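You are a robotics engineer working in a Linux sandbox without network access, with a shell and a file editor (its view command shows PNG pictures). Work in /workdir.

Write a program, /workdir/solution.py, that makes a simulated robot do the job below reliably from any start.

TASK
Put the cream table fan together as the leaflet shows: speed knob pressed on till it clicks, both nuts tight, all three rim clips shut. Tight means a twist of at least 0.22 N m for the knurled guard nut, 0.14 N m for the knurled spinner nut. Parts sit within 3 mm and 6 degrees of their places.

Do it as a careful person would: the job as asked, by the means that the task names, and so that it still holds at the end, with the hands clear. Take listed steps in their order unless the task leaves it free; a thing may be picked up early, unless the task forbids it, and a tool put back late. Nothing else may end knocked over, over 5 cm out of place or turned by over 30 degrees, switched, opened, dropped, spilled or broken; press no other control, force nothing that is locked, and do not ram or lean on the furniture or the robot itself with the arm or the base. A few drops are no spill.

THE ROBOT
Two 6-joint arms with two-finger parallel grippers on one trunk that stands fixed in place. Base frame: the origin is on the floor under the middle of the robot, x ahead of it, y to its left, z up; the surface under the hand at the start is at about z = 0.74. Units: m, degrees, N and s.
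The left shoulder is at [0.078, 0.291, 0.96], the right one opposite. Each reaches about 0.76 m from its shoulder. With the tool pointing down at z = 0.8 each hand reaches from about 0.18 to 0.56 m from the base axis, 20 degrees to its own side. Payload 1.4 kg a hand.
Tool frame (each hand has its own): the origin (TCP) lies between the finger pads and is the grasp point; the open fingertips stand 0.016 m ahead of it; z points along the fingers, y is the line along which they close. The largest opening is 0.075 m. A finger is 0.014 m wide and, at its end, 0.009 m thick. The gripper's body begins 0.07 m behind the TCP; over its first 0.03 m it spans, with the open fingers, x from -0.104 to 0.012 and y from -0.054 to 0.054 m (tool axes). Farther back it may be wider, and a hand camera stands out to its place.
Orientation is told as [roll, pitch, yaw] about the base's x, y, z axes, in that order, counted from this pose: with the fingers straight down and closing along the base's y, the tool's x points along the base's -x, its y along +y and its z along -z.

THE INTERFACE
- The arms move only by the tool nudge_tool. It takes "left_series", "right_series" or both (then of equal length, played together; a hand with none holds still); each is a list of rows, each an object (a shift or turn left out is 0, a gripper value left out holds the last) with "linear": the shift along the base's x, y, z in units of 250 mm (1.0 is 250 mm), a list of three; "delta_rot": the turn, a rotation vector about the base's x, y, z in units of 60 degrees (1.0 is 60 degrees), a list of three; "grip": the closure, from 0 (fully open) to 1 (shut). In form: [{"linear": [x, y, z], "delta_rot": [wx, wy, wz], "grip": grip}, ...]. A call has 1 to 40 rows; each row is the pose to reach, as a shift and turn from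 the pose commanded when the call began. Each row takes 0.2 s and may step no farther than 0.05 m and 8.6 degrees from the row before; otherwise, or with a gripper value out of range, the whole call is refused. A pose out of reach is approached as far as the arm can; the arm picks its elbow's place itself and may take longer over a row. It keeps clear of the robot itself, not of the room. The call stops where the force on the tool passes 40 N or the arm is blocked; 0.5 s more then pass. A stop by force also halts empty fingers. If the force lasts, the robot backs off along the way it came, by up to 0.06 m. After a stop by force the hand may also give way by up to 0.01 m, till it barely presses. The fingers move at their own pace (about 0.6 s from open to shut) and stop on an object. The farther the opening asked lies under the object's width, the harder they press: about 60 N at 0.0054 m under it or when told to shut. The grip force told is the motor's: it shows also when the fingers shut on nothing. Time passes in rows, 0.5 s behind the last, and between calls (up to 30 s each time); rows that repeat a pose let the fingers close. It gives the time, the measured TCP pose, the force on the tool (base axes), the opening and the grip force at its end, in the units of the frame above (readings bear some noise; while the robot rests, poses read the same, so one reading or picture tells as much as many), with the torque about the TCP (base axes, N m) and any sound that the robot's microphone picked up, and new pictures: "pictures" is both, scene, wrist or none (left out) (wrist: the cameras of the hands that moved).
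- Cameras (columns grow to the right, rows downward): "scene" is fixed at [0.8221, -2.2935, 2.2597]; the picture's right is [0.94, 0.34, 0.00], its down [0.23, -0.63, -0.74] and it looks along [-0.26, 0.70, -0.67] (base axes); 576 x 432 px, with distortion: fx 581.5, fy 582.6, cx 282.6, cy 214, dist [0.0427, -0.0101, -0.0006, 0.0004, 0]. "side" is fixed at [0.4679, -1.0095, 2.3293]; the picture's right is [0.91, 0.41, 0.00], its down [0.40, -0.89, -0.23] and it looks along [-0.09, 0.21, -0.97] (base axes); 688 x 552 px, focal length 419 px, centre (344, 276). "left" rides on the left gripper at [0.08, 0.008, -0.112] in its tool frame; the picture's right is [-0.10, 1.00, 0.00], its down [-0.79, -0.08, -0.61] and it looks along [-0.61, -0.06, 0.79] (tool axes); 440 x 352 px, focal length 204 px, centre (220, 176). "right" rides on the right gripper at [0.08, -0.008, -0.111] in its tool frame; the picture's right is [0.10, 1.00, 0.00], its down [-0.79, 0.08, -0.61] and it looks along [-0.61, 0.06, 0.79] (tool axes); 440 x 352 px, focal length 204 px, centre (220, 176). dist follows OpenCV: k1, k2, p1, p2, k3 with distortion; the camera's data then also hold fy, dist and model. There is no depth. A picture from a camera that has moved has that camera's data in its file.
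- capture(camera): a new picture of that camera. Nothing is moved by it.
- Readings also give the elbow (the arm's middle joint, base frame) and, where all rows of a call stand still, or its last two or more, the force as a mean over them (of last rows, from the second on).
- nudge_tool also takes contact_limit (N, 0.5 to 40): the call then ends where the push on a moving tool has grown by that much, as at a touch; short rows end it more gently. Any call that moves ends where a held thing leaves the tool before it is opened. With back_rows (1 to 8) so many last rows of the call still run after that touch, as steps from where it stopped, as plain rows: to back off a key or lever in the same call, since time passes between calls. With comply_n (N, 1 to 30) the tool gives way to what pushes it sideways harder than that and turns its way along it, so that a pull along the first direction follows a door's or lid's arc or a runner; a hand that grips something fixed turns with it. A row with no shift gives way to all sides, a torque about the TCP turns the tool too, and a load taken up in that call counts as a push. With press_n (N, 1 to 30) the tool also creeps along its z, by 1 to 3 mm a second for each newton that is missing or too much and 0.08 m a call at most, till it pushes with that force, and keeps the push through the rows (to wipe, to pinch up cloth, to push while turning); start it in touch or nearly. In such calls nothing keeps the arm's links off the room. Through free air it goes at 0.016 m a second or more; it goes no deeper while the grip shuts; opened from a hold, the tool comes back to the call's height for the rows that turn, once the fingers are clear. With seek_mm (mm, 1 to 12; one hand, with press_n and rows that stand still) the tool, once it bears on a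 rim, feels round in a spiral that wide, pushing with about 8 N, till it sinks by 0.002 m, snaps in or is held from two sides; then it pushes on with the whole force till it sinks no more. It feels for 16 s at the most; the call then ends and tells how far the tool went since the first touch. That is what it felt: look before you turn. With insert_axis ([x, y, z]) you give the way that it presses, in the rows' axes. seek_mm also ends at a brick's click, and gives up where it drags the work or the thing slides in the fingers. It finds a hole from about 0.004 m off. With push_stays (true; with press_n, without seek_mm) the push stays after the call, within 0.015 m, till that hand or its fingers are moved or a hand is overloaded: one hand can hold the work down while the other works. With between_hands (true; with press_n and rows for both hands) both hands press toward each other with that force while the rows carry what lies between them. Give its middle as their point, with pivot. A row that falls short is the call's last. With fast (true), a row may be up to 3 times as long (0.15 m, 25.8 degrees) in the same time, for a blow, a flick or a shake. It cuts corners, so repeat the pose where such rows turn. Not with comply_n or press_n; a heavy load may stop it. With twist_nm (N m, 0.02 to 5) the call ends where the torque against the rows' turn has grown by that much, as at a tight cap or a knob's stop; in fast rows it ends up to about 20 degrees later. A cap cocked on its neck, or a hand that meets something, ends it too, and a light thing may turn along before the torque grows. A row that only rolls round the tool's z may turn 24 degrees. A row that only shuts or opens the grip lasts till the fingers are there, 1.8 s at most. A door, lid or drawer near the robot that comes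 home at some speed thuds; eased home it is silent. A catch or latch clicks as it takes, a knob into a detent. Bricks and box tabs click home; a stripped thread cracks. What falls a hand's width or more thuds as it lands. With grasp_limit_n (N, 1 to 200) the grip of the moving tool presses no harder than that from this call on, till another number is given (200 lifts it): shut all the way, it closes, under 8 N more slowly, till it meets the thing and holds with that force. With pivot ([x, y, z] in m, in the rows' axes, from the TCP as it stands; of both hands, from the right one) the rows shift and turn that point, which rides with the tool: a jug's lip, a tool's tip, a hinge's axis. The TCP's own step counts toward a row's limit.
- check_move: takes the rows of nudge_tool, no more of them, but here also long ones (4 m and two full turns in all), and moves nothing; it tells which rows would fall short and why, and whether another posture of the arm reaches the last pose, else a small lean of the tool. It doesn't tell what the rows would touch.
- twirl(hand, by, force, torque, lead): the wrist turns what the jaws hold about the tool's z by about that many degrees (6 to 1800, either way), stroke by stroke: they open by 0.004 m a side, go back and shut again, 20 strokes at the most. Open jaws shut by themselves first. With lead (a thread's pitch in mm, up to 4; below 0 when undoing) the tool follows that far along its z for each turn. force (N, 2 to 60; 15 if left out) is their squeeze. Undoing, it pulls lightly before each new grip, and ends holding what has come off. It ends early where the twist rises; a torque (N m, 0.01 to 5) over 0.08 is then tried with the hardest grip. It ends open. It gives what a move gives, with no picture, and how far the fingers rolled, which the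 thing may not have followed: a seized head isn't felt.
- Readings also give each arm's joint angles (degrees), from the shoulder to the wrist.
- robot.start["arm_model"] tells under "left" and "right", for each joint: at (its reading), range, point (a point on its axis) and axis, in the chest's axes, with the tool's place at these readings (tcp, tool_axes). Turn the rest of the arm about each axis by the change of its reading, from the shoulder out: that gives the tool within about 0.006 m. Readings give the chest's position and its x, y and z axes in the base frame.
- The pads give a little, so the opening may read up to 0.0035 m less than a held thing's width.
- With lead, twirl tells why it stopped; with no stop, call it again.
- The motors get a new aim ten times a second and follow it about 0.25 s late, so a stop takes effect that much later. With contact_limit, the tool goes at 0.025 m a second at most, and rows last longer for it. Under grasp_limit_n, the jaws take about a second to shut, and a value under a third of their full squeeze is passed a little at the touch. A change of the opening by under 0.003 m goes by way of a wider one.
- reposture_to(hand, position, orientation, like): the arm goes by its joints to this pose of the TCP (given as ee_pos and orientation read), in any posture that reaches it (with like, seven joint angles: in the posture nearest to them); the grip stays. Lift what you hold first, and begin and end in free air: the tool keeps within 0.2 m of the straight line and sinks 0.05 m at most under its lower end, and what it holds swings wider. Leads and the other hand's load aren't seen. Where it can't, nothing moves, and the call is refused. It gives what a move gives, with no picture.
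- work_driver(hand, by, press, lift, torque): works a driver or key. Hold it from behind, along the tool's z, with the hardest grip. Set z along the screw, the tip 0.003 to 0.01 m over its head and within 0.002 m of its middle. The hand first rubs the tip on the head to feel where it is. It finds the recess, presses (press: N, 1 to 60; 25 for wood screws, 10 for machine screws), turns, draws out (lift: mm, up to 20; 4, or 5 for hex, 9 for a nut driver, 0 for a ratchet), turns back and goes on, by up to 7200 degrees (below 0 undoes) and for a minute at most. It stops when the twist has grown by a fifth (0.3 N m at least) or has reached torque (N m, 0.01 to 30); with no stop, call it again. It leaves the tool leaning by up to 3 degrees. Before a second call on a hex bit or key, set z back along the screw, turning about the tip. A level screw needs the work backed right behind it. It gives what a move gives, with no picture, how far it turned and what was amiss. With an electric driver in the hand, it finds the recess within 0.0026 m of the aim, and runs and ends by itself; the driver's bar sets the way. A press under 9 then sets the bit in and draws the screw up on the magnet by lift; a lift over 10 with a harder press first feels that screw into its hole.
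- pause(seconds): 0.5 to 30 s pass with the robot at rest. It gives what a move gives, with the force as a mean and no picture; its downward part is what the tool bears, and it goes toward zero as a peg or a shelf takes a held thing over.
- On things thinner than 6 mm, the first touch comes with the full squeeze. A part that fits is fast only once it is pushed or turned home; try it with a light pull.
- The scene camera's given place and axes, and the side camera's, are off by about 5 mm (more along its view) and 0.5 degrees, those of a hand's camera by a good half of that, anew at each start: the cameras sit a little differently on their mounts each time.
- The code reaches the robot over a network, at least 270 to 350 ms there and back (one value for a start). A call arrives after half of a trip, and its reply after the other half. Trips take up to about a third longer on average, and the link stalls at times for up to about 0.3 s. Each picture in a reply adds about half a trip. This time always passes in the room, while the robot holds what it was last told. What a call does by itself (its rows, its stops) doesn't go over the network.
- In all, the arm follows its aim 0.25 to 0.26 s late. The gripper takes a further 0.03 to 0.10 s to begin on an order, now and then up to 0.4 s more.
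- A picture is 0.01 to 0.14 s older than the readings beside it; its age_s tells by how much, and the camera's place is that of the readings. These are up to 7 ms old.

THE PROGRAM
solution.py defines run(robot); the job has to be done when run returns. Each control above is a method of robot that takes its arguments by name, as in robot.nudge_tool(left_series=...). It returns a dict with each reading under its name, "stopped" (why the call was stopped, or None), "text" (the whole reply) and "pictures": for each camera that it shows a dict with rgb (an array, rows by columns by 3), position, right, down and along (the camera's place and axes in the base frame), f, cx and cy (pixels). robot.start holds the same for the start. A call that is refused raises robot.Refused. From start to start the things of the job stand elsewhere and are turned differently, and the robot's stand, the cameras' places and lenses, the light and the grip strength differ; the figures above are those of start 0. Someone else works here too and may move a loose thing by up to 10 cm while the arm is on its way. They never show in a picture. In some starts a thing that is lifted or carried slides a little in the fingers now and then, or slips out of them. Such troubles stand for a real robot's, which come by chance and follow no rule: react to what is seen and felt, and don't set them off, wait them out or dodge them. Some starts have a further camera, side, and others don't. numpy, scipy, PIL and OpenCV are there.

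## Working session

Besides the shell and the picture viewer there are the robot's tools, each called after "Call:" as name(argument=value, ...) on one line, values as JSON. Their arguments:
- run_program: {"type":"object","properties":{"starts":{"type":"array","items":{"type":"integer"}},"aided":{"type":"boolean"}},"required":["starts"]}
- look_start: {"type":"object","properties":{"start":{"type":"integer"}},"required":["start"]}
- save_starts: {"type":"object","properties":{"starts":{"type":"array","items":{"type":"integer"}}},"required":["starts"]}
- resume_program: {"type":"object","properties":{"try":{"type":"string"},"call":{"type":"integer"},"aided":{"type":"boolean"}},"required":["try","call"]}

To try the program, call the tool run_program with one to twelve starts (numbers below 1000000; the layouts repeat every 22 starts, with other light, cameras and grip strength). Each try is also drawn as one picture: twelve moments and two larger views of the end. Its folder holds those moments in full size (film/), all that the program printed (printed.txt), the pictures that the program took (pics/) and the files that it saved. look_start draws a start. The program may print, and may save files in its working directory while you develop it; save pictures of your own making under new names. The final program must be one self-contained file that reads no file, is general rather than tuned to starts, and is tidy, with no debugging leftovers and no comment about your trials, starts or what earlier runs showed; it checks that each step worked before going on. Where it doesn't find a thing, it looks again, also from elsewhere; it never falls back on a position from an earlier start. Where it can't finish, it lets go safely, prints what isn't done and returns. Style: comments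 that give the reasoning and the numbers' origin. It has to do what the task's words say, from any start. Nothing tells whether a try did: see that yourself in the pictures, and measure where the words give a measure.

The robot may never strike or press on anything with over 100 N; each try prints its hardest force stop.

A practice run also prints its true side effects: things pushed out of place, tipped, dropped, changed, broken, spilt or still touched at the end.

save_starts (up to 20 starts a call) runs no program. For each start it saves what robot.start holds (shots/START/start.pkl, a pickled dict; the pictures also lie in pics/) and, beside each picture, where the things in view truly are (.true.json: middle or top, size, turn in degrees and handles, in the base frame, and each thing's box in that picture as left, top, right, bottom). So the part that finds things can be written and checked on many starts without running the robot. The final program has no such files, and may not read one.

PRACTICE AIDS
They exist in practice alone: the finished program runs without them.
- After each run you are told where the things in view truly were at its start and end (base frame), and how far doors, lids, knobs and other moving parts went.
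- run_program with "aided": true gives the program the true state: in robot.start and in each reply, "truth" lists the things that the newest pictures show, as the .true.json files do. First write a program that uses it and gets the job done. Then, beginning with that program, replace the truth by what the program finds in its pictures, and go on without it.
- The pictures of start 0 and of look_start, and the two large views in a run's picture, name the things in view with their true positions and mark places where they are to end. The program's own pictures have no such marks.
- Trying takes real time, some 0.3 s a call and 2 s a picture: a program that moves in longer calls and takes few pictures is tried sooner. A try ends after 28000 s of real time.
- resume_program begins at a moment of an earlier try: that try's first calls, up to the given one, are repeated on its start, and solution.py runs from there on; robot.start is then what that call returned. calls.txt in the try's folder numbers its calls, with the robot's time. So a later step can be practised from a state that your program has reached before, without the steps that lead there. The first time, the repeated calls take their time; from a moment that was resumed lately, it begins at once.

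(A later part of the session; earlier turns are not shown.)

```bash
cd /workdir && cat src/e_shapes.py src/f_plan.py
```

```text
# ---------------------------------------------------------------- the fan and its parts
# Sizes in m, measured in close pictures of the hands' cameras. Each thing has its origin in the
# middle of its foot; the fan has it under the shaft, with x along the hinge and the nose at -y.

STEM = np.array([0.0, -0.0976, 0.023])      # foot of the knob's stem
STEM_TOP = 0.033
FACE = 0.1495                               # the motor's face
PIN = 0.027                                 # a pin stands so far to either side on the face, along x
BOSS_TOP = 0.163                            # thread of the guard nut
COLLAR_TOP = 0.1675                         # the propeller rests here
SHAFT_TOP = 0.2025                          # thread of the spinner nut
BLADE = np.array([[17, -8, 3], [50, -35, 5], [63, -32, 7], [74, -16, 10], [76.5, -1, 12.5], [74, 21, 15.5],
                  [66, 37, 18.5], [49.5, 45.5, 23], [20, 7, 22]]) / 1000
CLIP_TURNS = (90.0, 210.0, 330.0)           # the first clip goes to the fan's back
HINGE = np.array([0.0955, 0.0, 0.006])      # of a clip that lies along x
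CLIP_ANGLES = np.array([0.0, 28, 40, 55, 70, 85, 100, 110])     # from under 25 degrees a clip snaps shut


class Thing:
    """A part: how it looks, what room it takes and where it is."""

    def __init__(self, name, shape, sign, bodies, radius, height, period=None, turn_in=None, extra=()):
        self.name, self.shape, self.sign, self.bodies = name, shape, sign, bodies
        self.radius, self.height = radius, height
        self.period = period    # degrees after which it looks the same; None for a round thing
        self.turn_in = turn_in  # tells the turn of a thing whose outline does not
        self.pose = None
        self.strayed = False    # it is no longer at its pose
        self.holder = self.in_hand = None   # the arm that holds it, and its pose in that tool's frame
        self.on_fan = None      # its pose in the fan's frame, once it has been put there
        self.outline = np.concatenate([cloud[::1 + len(cloud) // 30] for cloud in shape.solids + shape.marks + list(extra)])
        self.span = norm(self.outline[:, :2]).max() + 0.005

    @property
    def p(self):
        return self.pose[0]

    @property
    def yaw(self):
        return float(bearing(self.pose[1][:, 0]))

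    @property
    def tilt(self):
        return float(np.degrees(np.arccos(min(self.pose[1][2, 2], 1))))

    def at(self, local):
        return self.pose[0] + np.asarray(local) @ self.pose[1].T

    def distance(self, points, bodies=None):
        local = (points - self.pose[0]) @ self.pose[1]
        # Far from the thing, its distance need not be exact.
        found = np.maximum(norm(local[..., :2]) - self.span, local[..., 2] - self.height)
        near = found < 0.12
        found[near] = np.min([body(local[near]) for body in bodies or self.bodies], 0)
        return found

    def covers(self):
        return [self.at(solid) for solid in self.shape.solids]


def make_fan():
    base = np.r_[lathe((0.0626, 0.001), (0.0626, 0.013), (0.0606, 0.0226)),
                 lathe((0.0344, 0.001), (0.0344, 0.013), (0.0322, 0.0226), centre=(0, -0.0876))]
    motor = lathe((0.035, 0.072), (0.041, 0.088), (0.041, 0.143), (0.0385, FACE))
    yoke = [block((s * 0.0425, s * 0.0485), (-0.0118, 0.0118), (0.0226, 0.117)) for s in (1, -1)]
    hinge = [lathe((0.0096, s * 0.0485), (0.0096, s * 0.0563))[:, [2, 0, 1]] + [0, 0, 0.1043] for s in (1, -1)]
    shape = Shape([base, motor, lathe((0.0036, COLLAR_TOP), (0.0036, SHAFT_TOP))] + yoke,
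                  hinge + [lathe((0.0145, FACE), (0.0145, BOSS_TOP)),
                           lathe((0.003, STEM[2]), (0.003, STEM_TOP), centre=STEM[:2])],
                  [(circle(0.0385, FACE), 1)])
    bodies = [tube(0, 0.063, 0, 0.023), tube(0, 0.049, 0, 0.023, (0, -0.044)), tube(0, 0.035, 0, 0.023, (0, -0.088)),
              tube(0, 0.003, 0, STEM_TOP, STEM[:2]), tube(0, 0.041, 0.07, FACE), tube(0, 0.015, 0.1, BOSS_TOP),
              tube(0, 0.004, 0.1, SHAFT_TOP), box([0, 0, 0.06], [0.057, 0.012, 0.057])]
    sign = Sign(0.02, 0.3 * LIGHT - BLUE, [base])
    return Thing("fan", shape, sign, bodies, 0.063, SHAFT_TOP, 360)


def make_knob():
    shape = Shape([lathe((0.0133, 0.0008), (0.0133, 0.0165), (0.0122, 0.018))], rings=[(circle(0.0122, 0.018), 0)])
    return Thing("speed knob", shape, Sign(0.014, BLUE, shape.solids), [tube(0, 0.0133, 0, 0.018)], 0.0133, 0.018)


def pin_holes_turn(views, pose, turns, covers):
    """By which of the turns the rear guard lies off a pose: its two pin holes are darker than the plate round them."""
    spots = np.r_[circle(0.0012, 0.0015, (PIN, 0))[::6], circle(0.005, 0.0015, (PIN, 0))[::6]]
    points = pose[0] + spots @ inverse(pose[1] @ spin(np.r_[turns, turns + 180]))
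    light = np.array([tint_at([view], points, LIGHT, covers) for view in views])
    dark = np.clip(np.nan_to_num(light[..., 6:].mean(2) - light[..., :6].mean(2)), -0.2, 0.2)
    return summit(turns, dark.reshape(-1, len(turns)).sum(0))


def make_rear_guard():
    pin_holes = [(circle(0.0024, 0.0015, (x, 0)), -1) for x in (PIN, -PIN)]
    shape = Shape(marks=[lathe((0.0899, 0.0315), (0.0899, 0.033))],
                  rings=[(circle(0.0364, 0.0015), 1), (circle(0.0147, 0.0015), -1), (circle(0.0847, 0.032), -1),
                         (circle(0.0599, 0.0024), WIRE), (circle(0.0768, 0.0116), WIRE)] + pin_holes)
    bodies = [tube(0, 0.066, 0, 0.004), tube(0.066, 0.08, 0.002, 0.014), tube(0.08, 0.09, 0.012, 0.034)]
    sign = Sign(0.0015, LIGHT, [circle(0.0364, 0)], holes=[circle(0.0147, 0)])
    return Thing("rear guard", shape, sign, bodies, 0.09, 0.034, 180, pin_holes_turn, [circle(0.06, 0), circle(0.077, 0.01)])


def make_guard_nut():
    shape = Shape([lathe((0.0221, 0), (0.0221, 0.0148))], rings=[(circle(0.0156, 0.0148), 0)])
    return Thing("guard nut", shape, Sign(0.012, -LIGHT, shape.solids), [tube(0, 0.0222, 0, 0.015)], 0.0222, 0.015)


def make_propeller():
    shape = Shape([lathe((0.0198, 0), (0.0198, 0.0255))] + [BLADE @ spin(a).T for a in (0, 120, 240)],
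                  rings=[(circle(0.0198, 0.0255), 0), (circle(0.0037, 0.0255), -1)])
    # A blade is steep at the hub and flattens outward: two slabs stand for it.
    slabs = [box(spin(a) @ [x, y, 0.013], half, spin(a) @ about([1, 0, 0], slope)) for a in (0, 120, 240)
             for x, y, half, slope in ((0.028, 0, [0.01, 0.018, 0.001], 35), (0.057, 0.004, [0.02, 0.04, 0.002], 13))]
    return Thing("propeller", shape, Sign(0.015, BLUE, shape.solids), [tube(0, 0.02, 0, 0.0255)] + slabs, 0.077, 0.0255, 120)


def make_spinner():
    shape = Shape([lathe((0.015, 0.0016), (0.0158, 0.0139), (0.0121, 0.019))], rings=[(circle(0.0121, 0.019), 0)])
    sign = Sign(0.015, 0.5 * LIGHT - BLUE, [circle(0.015, 0)])
    return Thing("spinner nut", shape, sign, [tube(0, 0.0152, 0, 0.019)], 0.0152, 0.019)


def tab_marks(views, pose, bearings, angles, covers):
    """Blue pixels less other pixels that a clip's tab would cover, for each bearing on the guard and each angle.

    At an angle of 0 the tab hangs down from its hinge, shut."""
    across, along = np.meshgrid(np.linspace(-0.0075, 0.0075, 7), np.linspace(-0.019, 0.001, 8))
    tab = np.c_[0 * across.ravel(), across.ravel(), along.ravel()]
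    frames = pose[1] @ spin(bearings)[:, None]
    R = frames @ about([0, -1, 0], np.asarray(angles, float))
    points = (pose[0] + frames @ HINGE)[:, :, None] + tab @ inverse(R)
    marks = np.zeros(R.shape[:2])
    for view in views:
        # The bench and the wires have a blueness of -0.1 to 0.1, the tabs of 0.3 (in glare) to 0.8.
        blue = np.clip((tint_at([view], points.reshape(-1, len(tab), 3), BLUE, covers) - 0.24) / 0.1, -1, 1)
        sight = points.mean(2) - view.p
        area = 0.017 * (0.022 * np.abs((unit(sight) * R[..., 0]).sum(-1)) + 0.002) * (view.f / norm(sight)) ** 2
        marks += area * np.nan_to_num(blue).mean(1).reshape(marks.shape)
    return marks


def tabs_turn(views, pose, turns, covers):
    """By which of the turns the front guard lies off a pose: its clips are blue, whether open or shut."""
    marks = [tab_marks(views, pose, turns + clip, CLIP_ANGLES, covers).max(1) for clip in CLIP_TURNS]
    return summit(turns, np.maximum(marks, 0).sum(0))


def make_front_guard():
    shape = Shape(marks=[lathe((0.0247, 0.0437), (0.0247, 0.054), (0.022, 0.0565)), lathe((0.0927, 0.0008), (0.0927, 0.0062))],
                  rings=[(circle(0.058, 0.0388), WIRE), (circle(0.0772, 0.0279), WIRE)])
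    dome = [(0.0935, 0.007), (0.087, 0.019), (0.079, 0.029), (0.068, 0.035), (0.055, 0.041), (0.036, 0.044), (0.025, 0.0565)]
    clips = [box(spin(a) @ [0.106, 0, 0.008], [0.013, 0.009, 0.007], spin(a)) for a in CLIP_TURNS]
    sign = Sign(0.0565, BLUE, [circle(0.0235, 0)])
    tab_ends = [block([0.115], (-0.009, 0.009), (0.004, 0.014)) @ spin(a).T for a in CLIP_TURNS]
    return Thing("front guard", shape, sign, [tube(0, r, 0, z) for r, z in dome] + clips, 0.0935, 0.0565, 120, tabs_turn, tab_ends)


# ---------------------------------------------------------------- finding free ways

CHEST = box([0.0, 0.0, 0.86], [0.16, 0.45, 0.05])   # the plate that the shoulders stand on
GAP = 0.015                                         # least room on free ways: the soft arm cuts corners by a centimetre
NEIGHBOURS = unit(np.delete(np.transpose(grid(*[(-1.0, 0.0, 1.0)] * 3)), 13, 0))


class Cell(Body):
    """The robot among the things on the bench."""

    def __init__(self, robot):
        self.fan, self.knob, self.rear, self.nut = make_fan(), make_knob(), make_rear_guard(), make_guard_nut()
        self.propeller, self.spinner, self.front = make_propeller(), make_spinner(), make_front_guard()
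        # The large ones first: where they stand, the small ones need not be sought.
        self.things = [self.fan, self.front, self.propeller, self.rear, self.nut, self.knob, self.spinner]
        super().__init__(robot)
        self.clutter = None     # tree of points on whatever else stands about
        self.mounts = {}        # camera's place on each hand, as it is read
        self.random = np.random.default_rng(0)
        for arm in self.arms:
            view = View(arm, robot.start["pictures"][arm.name], self.other(arm))
            self.mounts[arm.name] = relative(view.read_tool, view.read)

    def take(self, reply):
        super().take(reply)
        for thing in self.things:
            if thing.holder:
                thing.pose = compose(thing.holder.pose(), thing.in_hand)
        return reply

    def held(self, arm):
        return next((thing for thing in self.things if thing.holder is arm), None)

    def load(self, arm):
        """Points of what a hand holds, in its tool's frame."""
        thing = self.held(arm)
        return np.zeros((0, 3)) if thing is None else thing.in_hand[0] + thing.outline @ thing.in_hand[1].T

    def other_arm(self, arm):
        """Distance function of the other arm, with a centimetre to spare for the roughness of its balls."""
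        other = self.other(arm)
        centres, radii = arm_balls(other, other.joints(), other.width)
        few = np.r_[:FINGER_COUNT:7, FINGER_COUNT:len(radii)]
        centres, radii = centres[few], np.maximum(radii[few], 0.008) + 0.01
        return lambda points: (cdist(points.reshape(-1, 3), centres) - radii).min(1).reshape(points.shape[:-1])

    def obstacles(self, arm, but=()):
        """Distance functions of the bench, the trunk, the other arm and the things."""
        # A thing whose place is not known may stand anywhere on the bench.
        top = TABLE + max([0.0] + [thing.height for thing in self.things if thing.pose is None])
        found = [lambda points: points[..., 2] - top, CHEST, self.other_arm(arm)]
        found += [t.distance for t in self.things if t.pose is not None and t.holder is not arm and t not in but]
        if self.clutter is not None:
            found.append(lambda points: np.minimum(self.clutter.query(points, distance_upper_bound=0.1)[0], 0.1) - 0.012)
        return found

    def room(self, arm, q, margin):
        """Least distance between all else and the arm with its load, at true joint angles q; -1 out of reach."""
        fine = arm.margin(q) > margin
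        gap = np.full(fine.shape, -1.0)
        if fine.any():
            centres, radii = arm_balls(arm, q[fine], arm.width)
            p, R = arm.forward(q[fine])[:2]
            load = self.load(arm)
            gap[fine] = clearance(self.obstacles(arm), np.concatenate([centres, p[:, None] + load @ inverse(R)], 1),
                                  np.r_[radii, np.zeros(len(load))])
            if len(load):       # what is carried tilts by 35 degrees at most
                gap[fine] -= (R @ self.held(arm).in_hand[1])[:, 2, 2] < 0.82
        return gap

    def escape(self, arm, q, room, gap):
        """The shortest straight move of the tool that gains room up to a gap, and loses none on the way."""
        here = room(q[None])[0]
        if here >= gap:
            return q[None]
        p, R = arm.forward(q)[:2]
        ways, lengths = np.r_[[-R[:, 2], unit(UP - R[:, 2])], NEIGHBOURS], np.arange(0.008, 0.081, 0.008)
        paths = arm.solve(p + ways[:, None] * lengths[:, None], R)
        rooms = room(paths)
        marks = np.minimum(rooms, gap) - 0.05 * lengths + 0.001 * ways[:, 2:]
        marks[np.minimum.accumulate(rooms, 1) < here - 0.0005] = -1
        way, end = np.unravel_index(marks.argmax(), marks.shape)
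        return np.r_[q[None], paths[way, :end + 1]] if marks[way, end] > here else q[None]

    def waypoints(self, arm, start, goal, count):
        """Random joint angles round the straight way: half of them anywhere, half with the tool above that way."""
        q = start + self.random.uniform(0, 1, (count, 1)) * (goal - start)
        noise = self.random.uniform(0.2, 1, (count, 1)) * self.random.normal(size=(count, 6))
        p, R = arm.forward(q)[:2]
        above = arm.solve(p + 0.09 * noise[:, :3] + self.random.uniform(0, 0.2, (count, 1)) * UP, turn(0.3 * noise[:, 3:]) @ R)
        return np.where(np.isfinite(above) & (np.arange(count) % 2 == 0)[:, None], above, q + 0.6 * noise)

    def connect(self, arm, start, goal, room, gap, rounds):
        """A path that keeps a gap, found by growing trees from both ends till they see each other; or None."""
        def leg(a, b):
            return np.linspace(a, b, 3 + int(np.abs(b - a).max() / 0.025))

        def free(a, b):
            return all((room(leg(a, b)[part]) > gap).all() for part in (slice(2, None, 5), slice(None)))

        def pruned(chain):
            """The chain without the waypoints that are not needed."""
            kept = [0]
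            while kept[-1] < len(chain) - 1:
                kept.append(next((k for k in range(len(chain) - 1, kept[-1] + 1, -1) if free(chain[kept[-1]], chain[k])), kept[-1] + 1))
            return [chain[k] for k in kept]

        def apart(chains, q):
            weights = [1, 1, 1, 0.5, 0.4, 0.3]      # the joints near the shoulder move the hand most
            return cdist(np.array([chain[-1] for chain in chains]) * weights, q * weights)

        if free(start, goal):
            return leg(start, goal)
        trees = [[start]], [[goal]]                 # each branch is the chain of joint angles from its root
        for k in range(rounds):
            tree, facing = trees[k % 2], trees[1 - k % 2]
            targets = self.waypoints(arm, start, goal, 20)
            roots = [tree[i] for i in apart(tree, targets).argmin(0)]
            ends = np.array([root[-1] for root in roots])
            steps = (targets - ends) / np.abs(targets - ends).max(1, keepdims=True)
            shoots = ends[:, None] + steps[:, None] * np.arange(0.025, 0.4, 0.025)[:, None]
            lengths = np.cumprod(room(shoots) > gap + 0.001, 1).sum(1)
            fresh = [root + [shoot[n - 2]] for root, shoot, n in zip(roots, shoots, lengths) if n > 1]
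            tree += fresh
            if not fresh:
                continue
            distances = apart(facing, np.array([chain[-1] for chain in fresh]))
            for j in np.argsort(distances.min(0))[:5]:
                partner = facing[distances[:, j].argmin()]
                if free(fresh[j][-1], partner[-1]):
                    chain = pruned(fresh[j] + partner[::-1])[::1 - 2 * (k % 2)]
                    return np.concatenate([leg(a, b) for a, b in zip(chain, chain[1:])])
        return None

    def route(self, arm, goal):
        """Joint angles out into the free, through it (with a wide berth where there is room) and in to a goal; or None."""
        start = arm.joints()
        room = lambda q: self.room(arm, q, min(3.0, arm.margin(start) - 0.5))
        if room(goal[None])[0] < 0:
            return None
        for gap, rounds in ((0.035, 10), (GAP, 120)):
            first, last = self.escape(arm, start, room, gap), self.escape(arm, goal, room, gap)[::-1]
            least = min(gap, *room(np.array([first[-1], last[0]])))
            if least > gap - GAP:
                middle = self.connect(arm, first[-1], last[0], room, least - 0.002, rounds)
                if middle is not None:
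                    return [first, middle, last]
        return None

    def go(self, arm, pose):
        """Go to a pose on a free path, if there is one; returns whether there was."""
        pieces = self.route(arm, arm.solve(*pose))
        for piece, step in zip(pieces or [], (0.02, 0.035, 0.02)):
            stopped = len(piece) > 1 and self.follow(arm, piece[1:], step=step)["stopped"]
            if stopped:
                raise Trouble(f"the {arm.name} hand was {stopped}")
        return pieces is not None

    def travel(self, arm, pose):
        if not self.go(arm, pose):
            raise Trouble(f"the {arm.name} hand finds no free way to {np.round(pose[0], 3)}")

    def send(self, arm, pose, width):
        """Send an empty hand to work at a pose, with its fingers so far open and the other hand out of the way."""
        self.park(self.other(arm))
        if abs(arm.width - width) > 0.002:
            self.grip(arm, width, 30)
        self.travel(arm, pose)

    def park(self, arm):
        """Take a hand out of the way: high, beside its shoulder."""
        rest = np.array([0.26, 0.38 * arm.side, 1.03]), tool(15 * arm.side, 8)
        if norm(arm.pose()[0] - rest[0]) > 0.03:
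            self.travel(arm, rest)

    def facing(self, arm, point):
        return float(bearing(point - arm.shoulder))

    def camera(self, arm, p, R):
        """Where the camera is when the tool is at p, R."""
        eye, axes = self.mounts[arm.name]
        return p + apply(R, eye + arm.errors[6:9]), R @ axes

    def watch(self, arm, target, liking, distances=(0.16, 0.2, 0.25, 0.31), through=()):
        """Bring a hand to where its camera has a point in plain sight; returns whether there was such a place.

        liking: gives marks to the directions in which the camera would look.
        through: things that do not count as blocking the sight."""
        azimuth, lean, distance, roll = grid(self.facing(arm, target) + np.arange(-75, 76, 12.5),
                                             np.arange(-10, 71, 8.0), distances, [-25.0, 0.0, 25.0])
        R = tool(azimuth, lean, roll)
        eye, axes = self.camera(arm, np.zeros(3), R)
        sight = axes @ unit([0, -0.38, 1])      # the part of the picture that the gripper leaves free
        p = target - distance[:, None] * sight - eye
        q = arm.solve(p, R)
        good = self.room(arm, q, 8.0) > GAP + 0.005
        # The other arm goes on working, and needs room for that.
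        good[good] = clearance([self.other_arm(arm)], *arm_balls(arm, q[good], arm.width)) > 0.04
        ray = target - sight[good, None] * (distance[good, None] * np.linspace(0.2, 0.85, 12))[..., None]
        good[good] = clearance(self.obstacles(arm, through)[2:], ray, 0.0) > 0.003
        marks = liking(sight) - 4 * distance - 0.002 * np.abs(roll) - 0.05 * norm(np.nan_to_num(q) - arm.joints())
        return any(self.go(arm, (p[k], R[k])) for k in [k for k in np.argsort(-marks) if good[k]][:3])
```

```bash
cd /workdir && cat src/g_find.py src/h_carry.py
```

```text
# ---------------------------------------------------------------- keeping track of the things

# The right hand's poses for a look round (the left one's are mirrored): bearing and distance from the
# shoulder, height, and the tool's azimuth from that bearing, its lean and its roll. They clear the
# finished fan, and swing every joint widely, which is what tells the joints' errors apart.
SURVEY = [(25, 0.24, 1.01, 0, 3, 0), (40, 0.27, 1.02, 0, 6, 70), (12, 0.27, 1.02, 0, 6, -70), (8, 0.35, 1.02, 0, 15, 0),
          (8, 0.42, 1.03, 10, 28, 55), (28, 0.46, 1.03, -10, 30, -50), (35, 0.39, 1.03, 0, 20, 0),
          (38, 0.36, 1.03, 40, 25, 0), (25, 0.37, 1.03, -45, 25, 0), (25, 0.27, 1.03, 0, 35, 0),
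          (22, 0.48, 1.04, 0, 40, 0), (18, 0.33, 1.03, 30, 22, -80), (25, 0.31, 1.03, -30, 22, 80)]
SURE = 0.52     # support of a fit: a shape on its thing gets 0.6 and more, on something else up to 0.45
NEAR, FAR = (4, 3, 2, 1.5), (10, 8, 6, 4, 3, 2, 1.5)    # reaches of a fit


def steep(sight):
    return -2 * sight[:, 2]


class Finder(Cell):
    """Finds the things, and finds them again."""

    def __init__(self, robot):
        super().__init__(robot)
        self.area = None    # outline of a part of the bench that is sure to be free for the parts
        rear = self.rear.shape
        self.head = Shape(marks=[m + FACE * UP for m in rear.marks] + [lathe((0.0036, 0.172), (0.0036, SHAFT_TOP))],
                          rings=[(ring + FACE * UP, kind) for ring, kind in rear.rings])

    def covers(self, *but):
        return [solid for t in self.things if t.pose is not None and t not in but for solid in t.covers()]

    def survey(self, swerve=0.0):
        """Pictures of the bench from both hands; the swerve (degrees) varies their places."""
        views = []
        for arm in self.arms:
            self.park(self.other(arm))
            for way, distance, height, azimuth, lean, roll in SURVEY:
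                way = -arm.side * (way + swerve)
                p = np.r_[(arm.shoulder + distance * heading(way))[:2], height]
                if self.go(arm, (p, tool(way - arm.side * azimuth, lean, -arm.side * roll))):
                    views.append(self.look(arm))
        self.park(self.right)
        return views

    def take_stock(self):
        """Calibrate the arms and find the fan and its parts, looking round again while any is missing."""
        views = []
        for swerve in (0.0, -10.0, 10.0):
            latest = self.survey(swerve)
            views = views[-len(latest):] + latest
            try:
                points = calibrate(self.arms, views, 1)
            except Trouble:
                continue
            # The floor's many spots tell what is level, and the things' feet how high the bench is.
            floor = fit_plane(points[points[:, 2] < 0.2], np.geomspace(0.1, 0.01, 8))
            shift, R = level(self.arms, views, floor, None)
            points = points @ R.T + shift
            for thing in self.things:
                thing.pose = None
            if all([self.locate(thing, latest, rise=0.006) for thing in self.things]):
                break
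        missing = [thing.name for thing in self.things if thing.pose is None]
        if missing:
            raise Trouble("not found: " + ", ".join(missing))
        shift, R = level(self.arms, views, fit_plane(np.array([t.p for t in self.things]), [0.003, 0.002], 0.02), TABLE)
        points = points @ R.T + shift
        for thing in self.things:
            thing.pose = np.r_[(R @ thing.p + shift)[:2], TABLE], thing.pose[1]
            self.refit(thing, latest, [0.002, 0.002, 0, 0, 0, 2], NEAR[2:])
        corners = np.concatenate([circle(thing.radius, 0, thing.p[:2])[:, :2] for thing in self.things])
        self.area = corners[hull_of(corners)]
        # Spots above the bench that belong to none of the things are clutter, unless they lie alone.
        keep = (points[:, 2] > TABLE + 0.008) & (points[:, 2] < 1.2) & (norm(points[:, :2]) < 1.2) & (points[:, 0] > 0.17)
        points = points[keep & (np.min([thing.distance(points) for thing in self.things], 0) > 0.02)]
        if len(points) > 3:
            self.clutter = cKDTree(points[cKDTree(points).query(points, 3)[0][:, 2] < 0.03])

    def place(self, thing, pose):
        """Note where a thing is, and so where all is that rides with it."""
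        thing.pose, thing.strayed = pose, False
        if thing.holder:
            thing.in_hand = relative(thing.holder.pose(), pose)
        if thing.on_fan:
            thing.on_fan = relative(self.fan.pose, pose)
        for part in self.things:
            if thing is self.fan and part.on_fan:
                part.pose = compose(pose, part.on_fan)

    def match(self, thing, views, guess, doubt, reaches, axes=np.eye(3)):
        """Fit a thing's shape, without noting the result."""
        doubt = np.array(doubt, float) * [1, 1, 1, 1, 1, bool(thing.period)]
        found = fit(thing.shape, views, guess, doubt, reaches, self.covers(thing), axes)
        if thing is self.front and found.support > SURE:
            turned = tabs_turn(views, found.pose, np.arange(-15, 15.1), self.blue_covers())
            found.pose = found.pose[0], found.pose[1] @ spin(turned or 0.0)
        return found

    def blue_covers(self):
        """What is blue near the front guard's clips, and must not be taken for them."""
        parts = [part for part in (self.propeller, self.knob) if part.pose is not None]
        return [part.at(lathe((part.radius, 0), (part.radius, part.height))) for part in parts]

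    def refit(self, thing, views, doubt, reaches=NEAR):
        """Correct a thing's pose from pictures; returns whether they show it there."""
        found = self.match(thing, views, thing.pose, doubt, reaches)
        if found.support > SURE:
            self.place(thing, found.pose)
        return found.support > SURE

    def locate(self, thing, views, rise=0.001, near=None):
        """Seek a thing on the bench by its colour, and test the likeliest places by its outline.

        rise: doubt about the bench's height; near: a point from which it cannot be far."""
        others = [t for t in self.things if t is not thing and t.pose is not None and not (t.strayed or t.on_fan)]

        def allowed(feet):
            free = np.min([np.ones(len(feet))] + [t.distance(feet + 0.008 * UP) for t in others], 0) > 0.6 * thing.radius
            return free if near is None else free & (norm((feet - near)[:, :2]) < 0.2)

        yaws = np.arange(0, thing.period, 10.0) if thing.period and not thing.turn_in else [0.0]
        for _, guess in thing.sign.search(views, yaws, allowed)[:8]:
            found = fit(thing.shape, views, guess, [0.006, 0.006, rise, 0, 0, 5 * (len(yaws) > 1)], (7, 5, 4, 3, 2, 1.5),
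                        self.covers(thing))
            if found.support < SURE:
                continue
            turned = 0.0
            if thing.turn_in:
                turned = thing.turn_in(views, found.pose, np.arange(-8.0, thing.period + 8), self.covers(thing))
            if turned is not None:
                self.place(thing, (found.pose[0], found.pose[1] @ spin(turned)))
                return True
        return False

    def find_again(self, thing):
        """Look for a thing round its last place, and failing that all over the bench."""
        last, views = thing.p, []
        for arm in self.arms:
            self.park(self.other(arm))
            for side in (1, -1):
                across = side * heading(self.facing(arm, last) + 90)
                if self.watch(arm, last, lambda sight: steep(sight) + sight @ across, (0.25, 0.31), [thing]):
                    views.append(self.look(arm))
        self.park(self.right)
        if not (views and self.locate(thing, views, near=last)) and not self.locate(thing, views + self.survey()):
            raise Trouble(f"the {thing.name} is not to be seen")

    def confirm(self, thing, views, doubt=0.004):
        """Make sure from close by that a loose thing is still where it was, and correct its pose."""
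        if not self.refit(thing, views, [doubt, doubt, 0.001, 0, 0, 3], FAR[1:]):
            thing.strayed = True
            raise Trouble(f"the {thing.name} is not where it was")

    def track_fan(self, views):
        """Correct the fan's pose: pushes shift it by millimetres. The rear guard, once on, shows best where it is."""
        guess = np.r_[self.fan.p[:2], TABLE], self.fan.pose[1]
        shape = self.head if self.rear.on_fan else self.fan.shape
        for doubt, reaches in ((0.002, NEAR), (0.006, FAR)):
            found = fit(shape, views, guess, [doubt, doubt, 0.001, 0, 0, 1], reaches, self.covers(self.fan, self.rear))
            if found.support > SURE:
                return self.place(self.fan, found.pose)
        self.fan.strayed = True
        raise Trouble("the fan is not where it was")

    def track_load(self, arm, views):
        """Correct the pose of what a hand holds. It can slide between the pads, and turn about their axis."""
        part = self.held(arm)
        axes = arm.pose()[1]
        doubt = [0.002, 0.0005, 0.002, 1, 2, 1] if part is not self.rear else [0.002, 0.002, 0.002, 2, 2, 2]
        if not part.period:     # turning about its own axis would change nothing that is seen
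            across = axes[:, 1]
            axes, doubt = np.c_[np.cross(across, part.pose[1][:, 2]), across, part.pose[1][:, 2]], doubt[:5] + [0]
        found = self.match(part, views, part.pose, doubt, NEAR, axes)
        if found.support < SURE + 0.15:
            wide = self.match(part, views, part.pose, 3 * np.array(doubt), FAR, axes)
            found = max(found, wide, key=lambda f: f.support)
        if found.support < SURE:
            raise Trouble(f"the {part.name} has shifted in the fingers")
        self.place(part, found.pose)


# ---------------------------------------------------------------- grasping and carrying

TURNS = np.arange(0, 360, 10.0)     # ways round a part from which a hand may come
LEANS = np.arange(0, 56, 5.0)
TIPS = np.tile(FINGER_POINTS[:, 2], 2) > -0.02


def fingertip(lean):
    """The point of the fingertips' end that a leaning hand brings onto a part's axis: near the lower corner."""
    ahead = 0.004 * np.clip(np.asarray(lean, float) / 20, -1, 1)
    return np.stack([ahead, 0 * ahead, 0 * ahead + 0.016], -1)


def pinch(azimuth, lean, low):
    """Tool poses that hold an upright cylinder, with the fingertips' lowest corner `low` over its foot.

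    The fingers close along a level line, so the lean does not matter to the part."""
    azimuth, lean = np.broadcast_arrays(np.asarray(azimuth, float), np.asarray(lean, float))
    R, tip = tool(azimuth, lean), fingertip(lean)
    height = low + (0.007 - np.abs(tip[..., 0])) * np.abs(np.sin(np.radians(lean)))
    return height[..., None] * UP - apply(R, tip), R


def rim_grasps():
    """Tool poses on the rear guard's rim. Its wall slopes by 33 degrees, and so must the pads."""
    side, lean, way = np.meshgrid([90.0, -90.0], np.arange(-10, 31, 5.0), TURNS, indexing="ij")
    slope = about([0, 1, 0], 33.0)
    R = slope @ tool(side, lean)
    p = [0.0868, 0, 0.033] - 0.012 * slope[:, 2] - apply(R, fingertip(lean))
    return apply(spin(way), p).reshape(-1, len(TURNS), 3), (spin(way) @ R).reshape(-1, len(TURNS), 3, 3), np.abs(lean).reshape(-1, len(TURNS))


class Hold:
    """The ways to hold a part: rows of like grasps, each from all ways round, in the part's frame."""

    def __init__(self, width, force, low=None, allowed=None):
        self.width, self.force = width, force
        self.opening = min(OPEN, width + 0.024)
        if low is None:
            self.p, self.R, lean = rim_grasps()
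        else:
            way, lean = np.meshgrid(TURNS, LEANS)
            self.p, self.R = pinch(way, lean, low)
        self.cost = 0.003 * lean        # the more upright the hand, the better
        self.shunned = {hand: np.zeros(lean.shape) for hand in HANDS}   # what the grasps lose by failures
        self.allowed = np.ones(len(TURNS), bool) if allowed is None else allowed

    def fills(self, opening):
        """Whether the fingers' opening is that of the part; the pads give by up to 3.5 mm."""
        return -0.0042 < opening - self.width < 0.004

    def shun(self, plan):
        """Make a grasp that has failed, and those like it, less likely to be chosen again."""
        rows, ways = np.indices(self.cost.shape)
        apart = np.hypot((rows - plan.row) / 2, wrap(ways - plan.way, len(TURNS)) / 3)
        self.shunned[plan.arm.name] += 0.25 * np.exp(-apart ** 2 / 2)

    def pose(self, row, way):
        return self.p[row, way], self.R[row, way]


class Plan:
    """A carry: the arm, its grasp, the degrees by which the part's goal is turned, and a mark for its ease."""

    GOOD = 1.4      # with 13 degrees left to every joint's limit and 11 mm of room, at both ends

    def __init__(self, mark=0.0, arm=None, row=0, way=0, turned=0.0):
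        self.mark, self.arm, self.row, self.way, self.turned = mark, arm, row, way, turned


def best_of(plans):
    return max([Plan()] + list(plans), key=lambda plan: plan.mark)


def ablest(ends):
    """The arm that has the most ease at a goal."""
    return max(ends, key=lambda arm: ends[arm].clip(0).sum())


def lowest_tip(R):
    """From the TCP to the lowest point of the shut fingertips, for any stack of tool axes."""
    tips = FINGER_POINTS[FINGER_POINTS[:, 2] > 0.01]
    tips = np.r_[tips, tips * [1, -1, 1]] @ inverse(R)
    weight = np.exp(-(tips[..., 2:] - tips[..., 2:].min(-2, keepdims=True)) / 0.001)
    return (tips * weight).sum(-2) / weight.sum(-2)


HOVER = 0.04                                    # over a grasp: clear of all but the tallest part
BLADE_SPOT = np.array([0.056, 0.0, 0.011])      # the middle of a blade's upper face


class Carrier(Finder):
    """Finds grasps, picks parts up and sets them down."""

    def __init__(self, robot):
        super().__init__(robot)
        # A finger beside the propeller's hub stands in a gap between blades; the other one then
        # stands over the low half of a blade, which leaves the hub's upper 12 mm to hold.
        by_blades = np.isin((TURNS + 90) % 60, (40, 50))
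        self.holds = {self.knob: Hold(0.0266, 50, 0.003), self.nut: Hold(0.0442, 40, 0.004),
                      self.spinner: Hold(0.0302, 40, 0.004), self.propeller: Hold(0.0396, 50, 0.014, by_blades),
                      self.front: Hold(0.0494, 50, 0.0455), self.rear: Hold(0.006, 60)}
        self.taken_from = None      # the pose from which the part in hand was picked up
        self.last_pick = None       # the hold and the plan of the last pick

    def play(self, arm, p, R, width=None, **options):
        reply = super().play(arm, p, R, width, **options)
        part = self.held(arm)
        if part and ("left the tool" in (reply["stopped"] or "") or not self.holds[part].fills(arm.width)):
            part.holder, part.strayed = None, True
            part.pose = np.r_[part.p[:2], TABLE], spin(part.yaw)
            raise Trouble(f"the {part.name} has slipped out of the fingers")
        return reply

    def hand_for(self, part, pose):
        """The tool pose that has a held part at a pose."""
        R = pose[1] @ part.in_hand[1].T
        return pose[0] - apply(R, part.in_hand[0]), R

    # ------------------------------------------------------------ choosing

    def ease(self, arm, poses, lift, width, but):
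        """How easily a hand comes down on poses from a height: 1 is ample, under 0 it does not work."""
        q, above = arm.solve(*poses), arm.solve(*raised(poses, lift))
        ease = (np.minimum(arm.margin(q), arm.margin(above)) - 5) / 20
        fine = ease > 0
        if fine.any():
            obstacles = self.obstacles(arm, but)
            del obstacles[2]        # the other arm will have made room
            centres, radii = arm_balls(arm, q[fine], width)
            centres[:, :FINGER_COUNT][:, TIPS, 2] += 0.012      # the fingertips are meant to come near the ground
            room = np.minimum(clearance(obstacles, centres, radii), clearance(obstacles, *arm_balls(arm, above[fine], width)))
            ease[fine] = np.minimum(ease[fine], (room - 0.006) / 0.012)
        return np.minimum(ease, 1)

    def ease_at(self, arm, part, pose, lift=HOVER):
        """The ease of each of a part's grasps, were the part at a pose."""
        hold = self.holds[part]
        return self.ease(arm, compose(pose, (hold.p, hold.R)), lift, hold.opening, [part])

    def pairing(self, arm, part, at_start, at_end, period):
        """The best grasp for both ends of a carry. The goal may be turned by any multiple of the period."""
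        hold = self.holds[part]
        shifts = np.arange(0, len(TURNS), int((period or 10) / 10))
        at_end = np.array([np.roll(at_end, -shift, 1) for shift in shifts])
        least = np.minimum(at_start, at_end)
        marks = 1 + least + 0.1 * (at_start + at_end) - hold.cost - hold.shunned[arm.name]
        marks = np.where((least > 0) & hold.allowed, np.maximum(marks, 0.01), 0)
        shift, row, way = np.unravel_index(marks.argmax(), marks.shape)
        return Plan(marks.max(), arm, row, way, TURNS[shifts[shift]])

    def plan(self, part, pose, ends, period):
        """The best carry from a pose; ends has each arm's ease at the goal."""
        return best_of(self.pairing(arm, part, self.ease_at(arm, part, pose), at_end, period)
                       for arm, at_end in ends.items() if at_end.max() > 0)

    def space(self, part, spots):
        """How much room a part would have round it at places on the bench."""
        # A small part needs room for the fingers that will fetch it.
        others = [lambda points, t=t: t.distance(points) - 0.015 * (t.radius < 0.03) for t in self.things if t is not part]
        others += [lambda points: self.clutter.query(points)[0]] * bool(self.clutter)
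        room = np.min([distance(spots + height * UP) for distance in others for height in (0.01, 0.03)], 0) - part.radius
        return np.where(inside(self.area, spots[:, :2], 0.01 - 0.6 * part.radius), room, -1.0)

    # ------------------------------------------------------------ doing

    def pick(self, part, plan):
        arm, hold = plan.arm, self.holds[part]
        grasp = lambda height: raised(compose(part.pose, hold.pose(plan.row, plan.way)), height)
        self.last_pick = hold, plan
        self.send(arm, grasp(HOVER), hold.opening)
        self.confirm(part, [self.look(arm)])
        self.line(arm, *grasp(0.008), step=0.015)
        self.confirm(part, [self.look(arm)], 0.002)
        if self.settle(arm, *grasp(0), within=0.0012, tries=4) > 0.004:
            part.strayed = True
            raise Trouble(f"the fingers do not get round the {part.name}")
        self.grip(arm, 0, hold.force)
        if not hold.fills(arm.width):
            part.strayed = True
            raise Trouble(f"the fingers did not get hold of the {part.name}")
        self.taken_from, above = part.pose, grasp(HOVER)
        part.holder, part.on_fan, part.in_hand = arm, None, relative(arm.pose(), part.pose)
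        if part is not self.rear:
            part.in_hand[0][1] = 0      # the fingers have centred it
        self.line(arm, *above, step=0.015)
        self.track_load(arm, [self.look(arm)])

    def let_go(self, arm, width):
        """Open the fingers with the arm gone slack, so that it does not spring."""
        part = self.held(arm)
        self.lean_on(arm)
        if part:
            part.holder = None
        self.grip(arm, width)

    def draw_back(self, arm):
        """Draw the open fingers back along themselves, and a little up."""
        p, R = arm.pose()
        for back in (0.03 * R[:, 2] - 0.012 * UP, 0.03 * R[:, 2], -0.02 * UP):
            if arm.margin(arm.solve(p - back, R)) > 2:
                return self.line(arm, p - back, step=0.015)

    def set_down(self, arm, goal):
        part = self.held(arm)
        self.travel(arm, self.hand_for(part, raised(goal, HOVER)))
        self.line(arm, *self.hand_for(part, raised(goal, 0.005)), step=0.012)
        self.line(arm, *self.hand_for(part, raised(goal, -0.001)), lead=self.lag(arm), step=0.003)
        self.let_go(arm, self.holds[part].opening)
        self.place(part, (np.r_[part.p[:2], TABLE], spin(part.yaw)))
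        self.draw_back(arm)

    def relay(self, part, worth, reach):
        """Put a part on a spot of the bench to which `worth` gives a better mark; returns whether there was one.

        reach: the arm that will most likely take it on from there."""
        spots = np.transpose(grid(np.arange(0.2, 0.8, 0.02), np.arange(-0.4, 0.4, 0.02), [TABLE]))
        space = self.space(part, spots)
        spots, space = spots[space > 0.012], space[space > 0.012]
        # A hand has the most freedom about half a metre from its shoulder.
        order = np.abs(norm((spots - reach.shoulder)[:, :2]) - 0.5) - np.minimum(space, 0.06) + 0.1 * norm(spots - part.p)
        starts = {arm: self.ease_at(arm, part, part.pose) for arm in self.arms}
        best, goal, tried = Plan(worth(part.pose) + 0.2), None, 0
        for spot in spots[np.argsort(order)]:
            first = best_of(self.pairing(arm, part, at_start, self.ease_at(arm, part, (spot, part.pose[1])), None)
                            for arm, at_start in starts.items() if at_start.max() > 0)
            if first.mark:
                pose, tried = (spot, part.pose[1] @ spin(first.turned)), tried + 1
                second = worth(pose)
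                first.mark = min(first.mark + 0.3, second) + 0.01 * second
                if first.mark > best.mark:
                    best, goal = first, pose
            if best.mark > Plan.GOOD + 0.3 or tried > (25 if goal else 80):
                break
        if goal:
            self.pick(part, best)
            self.set_down(best.arm, goal)
        return bool(goal)

    def touches(self, arm, point, R=None):
        """Tool axes with which a fingertip might bear on a blade at a point, and their ease; the upright are liked."""
        if R is None:
            R = tool(*grid(self.facing(arm, point) + np.arange(-70, 71, 10.0), np.arange(20, 66, 5.0), np.arange(-90, 91, 45.0)))
        return R, self.ease(arm, (point - lowest_tip(R), R), 0.025, 0, [self.propeller]) * (0.8 - 0.2 * R[:, 2, 2])

    def plan_drag(self, worth):
        """How to pull the propeller, by a fingertip on a blade, to where `worth` gives it a better mark.

        Returns that mark, the arm, the tool's axes and the fingertip's first and last place; or None."""
        part, length = self.propeller, BLADE_SPOT[0]
        worth_at = lru_cache(None)(lambda x, y: worth(np.array([0.02 * x, 0.02 * y, TABLE])))
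        pulls, holds = [], {}
        least = min(0.008, self.space(part, part.p[None])[0] - 0.002)
        for blade in (0.0, 120.0, 240.0):
            start = part.at(spin(blade) @ BLADE_SPOT)
            for arm in self.arms:
                R, ease = self.touches(arm, start)
                if ease.max() > 0:
                    holds[blade, arm] = R[ease > 0], ease[ease > 0]
            for askew, distance in zip(*grid(np.arange(-90, 91, 15.0), np.arange(0.03, 0.2, 0.02))):
                # The hub trails the fingertip as a trailer does.
                way, gone = part.yaw + blade + askew, np.linspace(0, distance, 8)
                swing = np.degrees(2 * np.arctan(np.tan(np.radians(askew) / 2) * np.exp(-gone / length)))
                tips = start + gone[:, None] * heading(way)
                hubs = tips - length * heading(way - swing) - BLADE_SPOT[2] * UP
                if any((blade, arm) in holds for arm in self.arms) and self.space(part, hubs).min() > least:
                    mark = worth_at(*np.round(hubs[-1, :2] / 0.02).astype(int))
                    pulls.append((mark - distance - 0.002 * abs(askew), mark, blade, tips))
        best, best_total = None, 0.0
        for total, mark, blade, tips in sorted(pulls, key=lambda pull: -pull[0])[:60]:
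            for arm in self.arms:
                if (blade, arm) in holds and total + 0.6 > best_total:
                    R, ease = holds[blade, arm]
                    ease = np.min([ease] + [self.touches(arm, tip, R)[1] for tip in tips[[3, 7]]], 0)
                    if ease.max() > 0 and total + 0.6 * ease.max() > best_total:
                        best_total = total + 0.6 * ease.max()
                        best = mark, arm, R[ease.argmax()], tips[0], tips[-1]
        return best

    def drag(self, arm, R, start, end):
        """Pull the propeller over the bench, and find where it has got to."""
        part, tip = self.propeller, lowest_tip(R)
        self.send(arm, (start - tip + 0.025 * UP, R), 0.0)
        spot = relative(part.pose, (start, R))[0]
        self.confirm(part, [self.look(arm)])
        self.settle(arm, part.at(spot) - tip + 0.004 * UP, R, within=0.002, tries=3)
        lead = self.lag(arm, push=6.0)
        self.line(arm, part.at(spot) - tip, R, lead=lead, step=0.004)
        self.line(arm, end - tip, R, lead=lead, step=0.008)
        self.line(arm, arm.pose()[0] + 0.025 * UP, R, step=0.01)
        part.pose = np.r_[(end - BLADE_SPOT[0] * unit(end - start))[:2], TABLE], part.pose[1]
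        part.strayed = True
        self.find_again(part)

    def any_turn(self, ends, spot):
        """The mark of carrying the propeller from a spot, however it comes to lie there."""
        part = self.propeller
        starts = {arm: self.ease_at(arm, part, (spot, np.eye(3))) for arm in ends if ends[arm].max() > 0}
        return min(best_of(self.pairing(arm, part, np.roll(at_start, turned, 1), ends[arm], None)
                           for arm, at_start in starts.items()).mark for turned in range(6))

    def fetch(self, part, ends, period):
        """Pick a part up with a grasp that also works at its goal, first bringing it nearer if need be."""
        for _ in range(4):
            plan = self.plan(part, part.pose, ends, period)
            if plan.mark >= Plan.GOOD:
                break
            pull = self.plan_drag(lambda spot: self.any_turn(ends, spot)) if part is self.propeller else None
            if pull and pull[0] > plan.mark + 0.2:
                self.drag(*pull[1:])
            elif not self.relay(part, lambda pose: self.plan(part, pose, ends, period).mark, ablest(ends)):
                break
        plan = self.plan(part, part.pose, ends, period)
        if not plan.mark:
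            raise Trouble(f"no hand can carry the {part.name} to the fan")
        self.pick(part, plan)
        return plan
```

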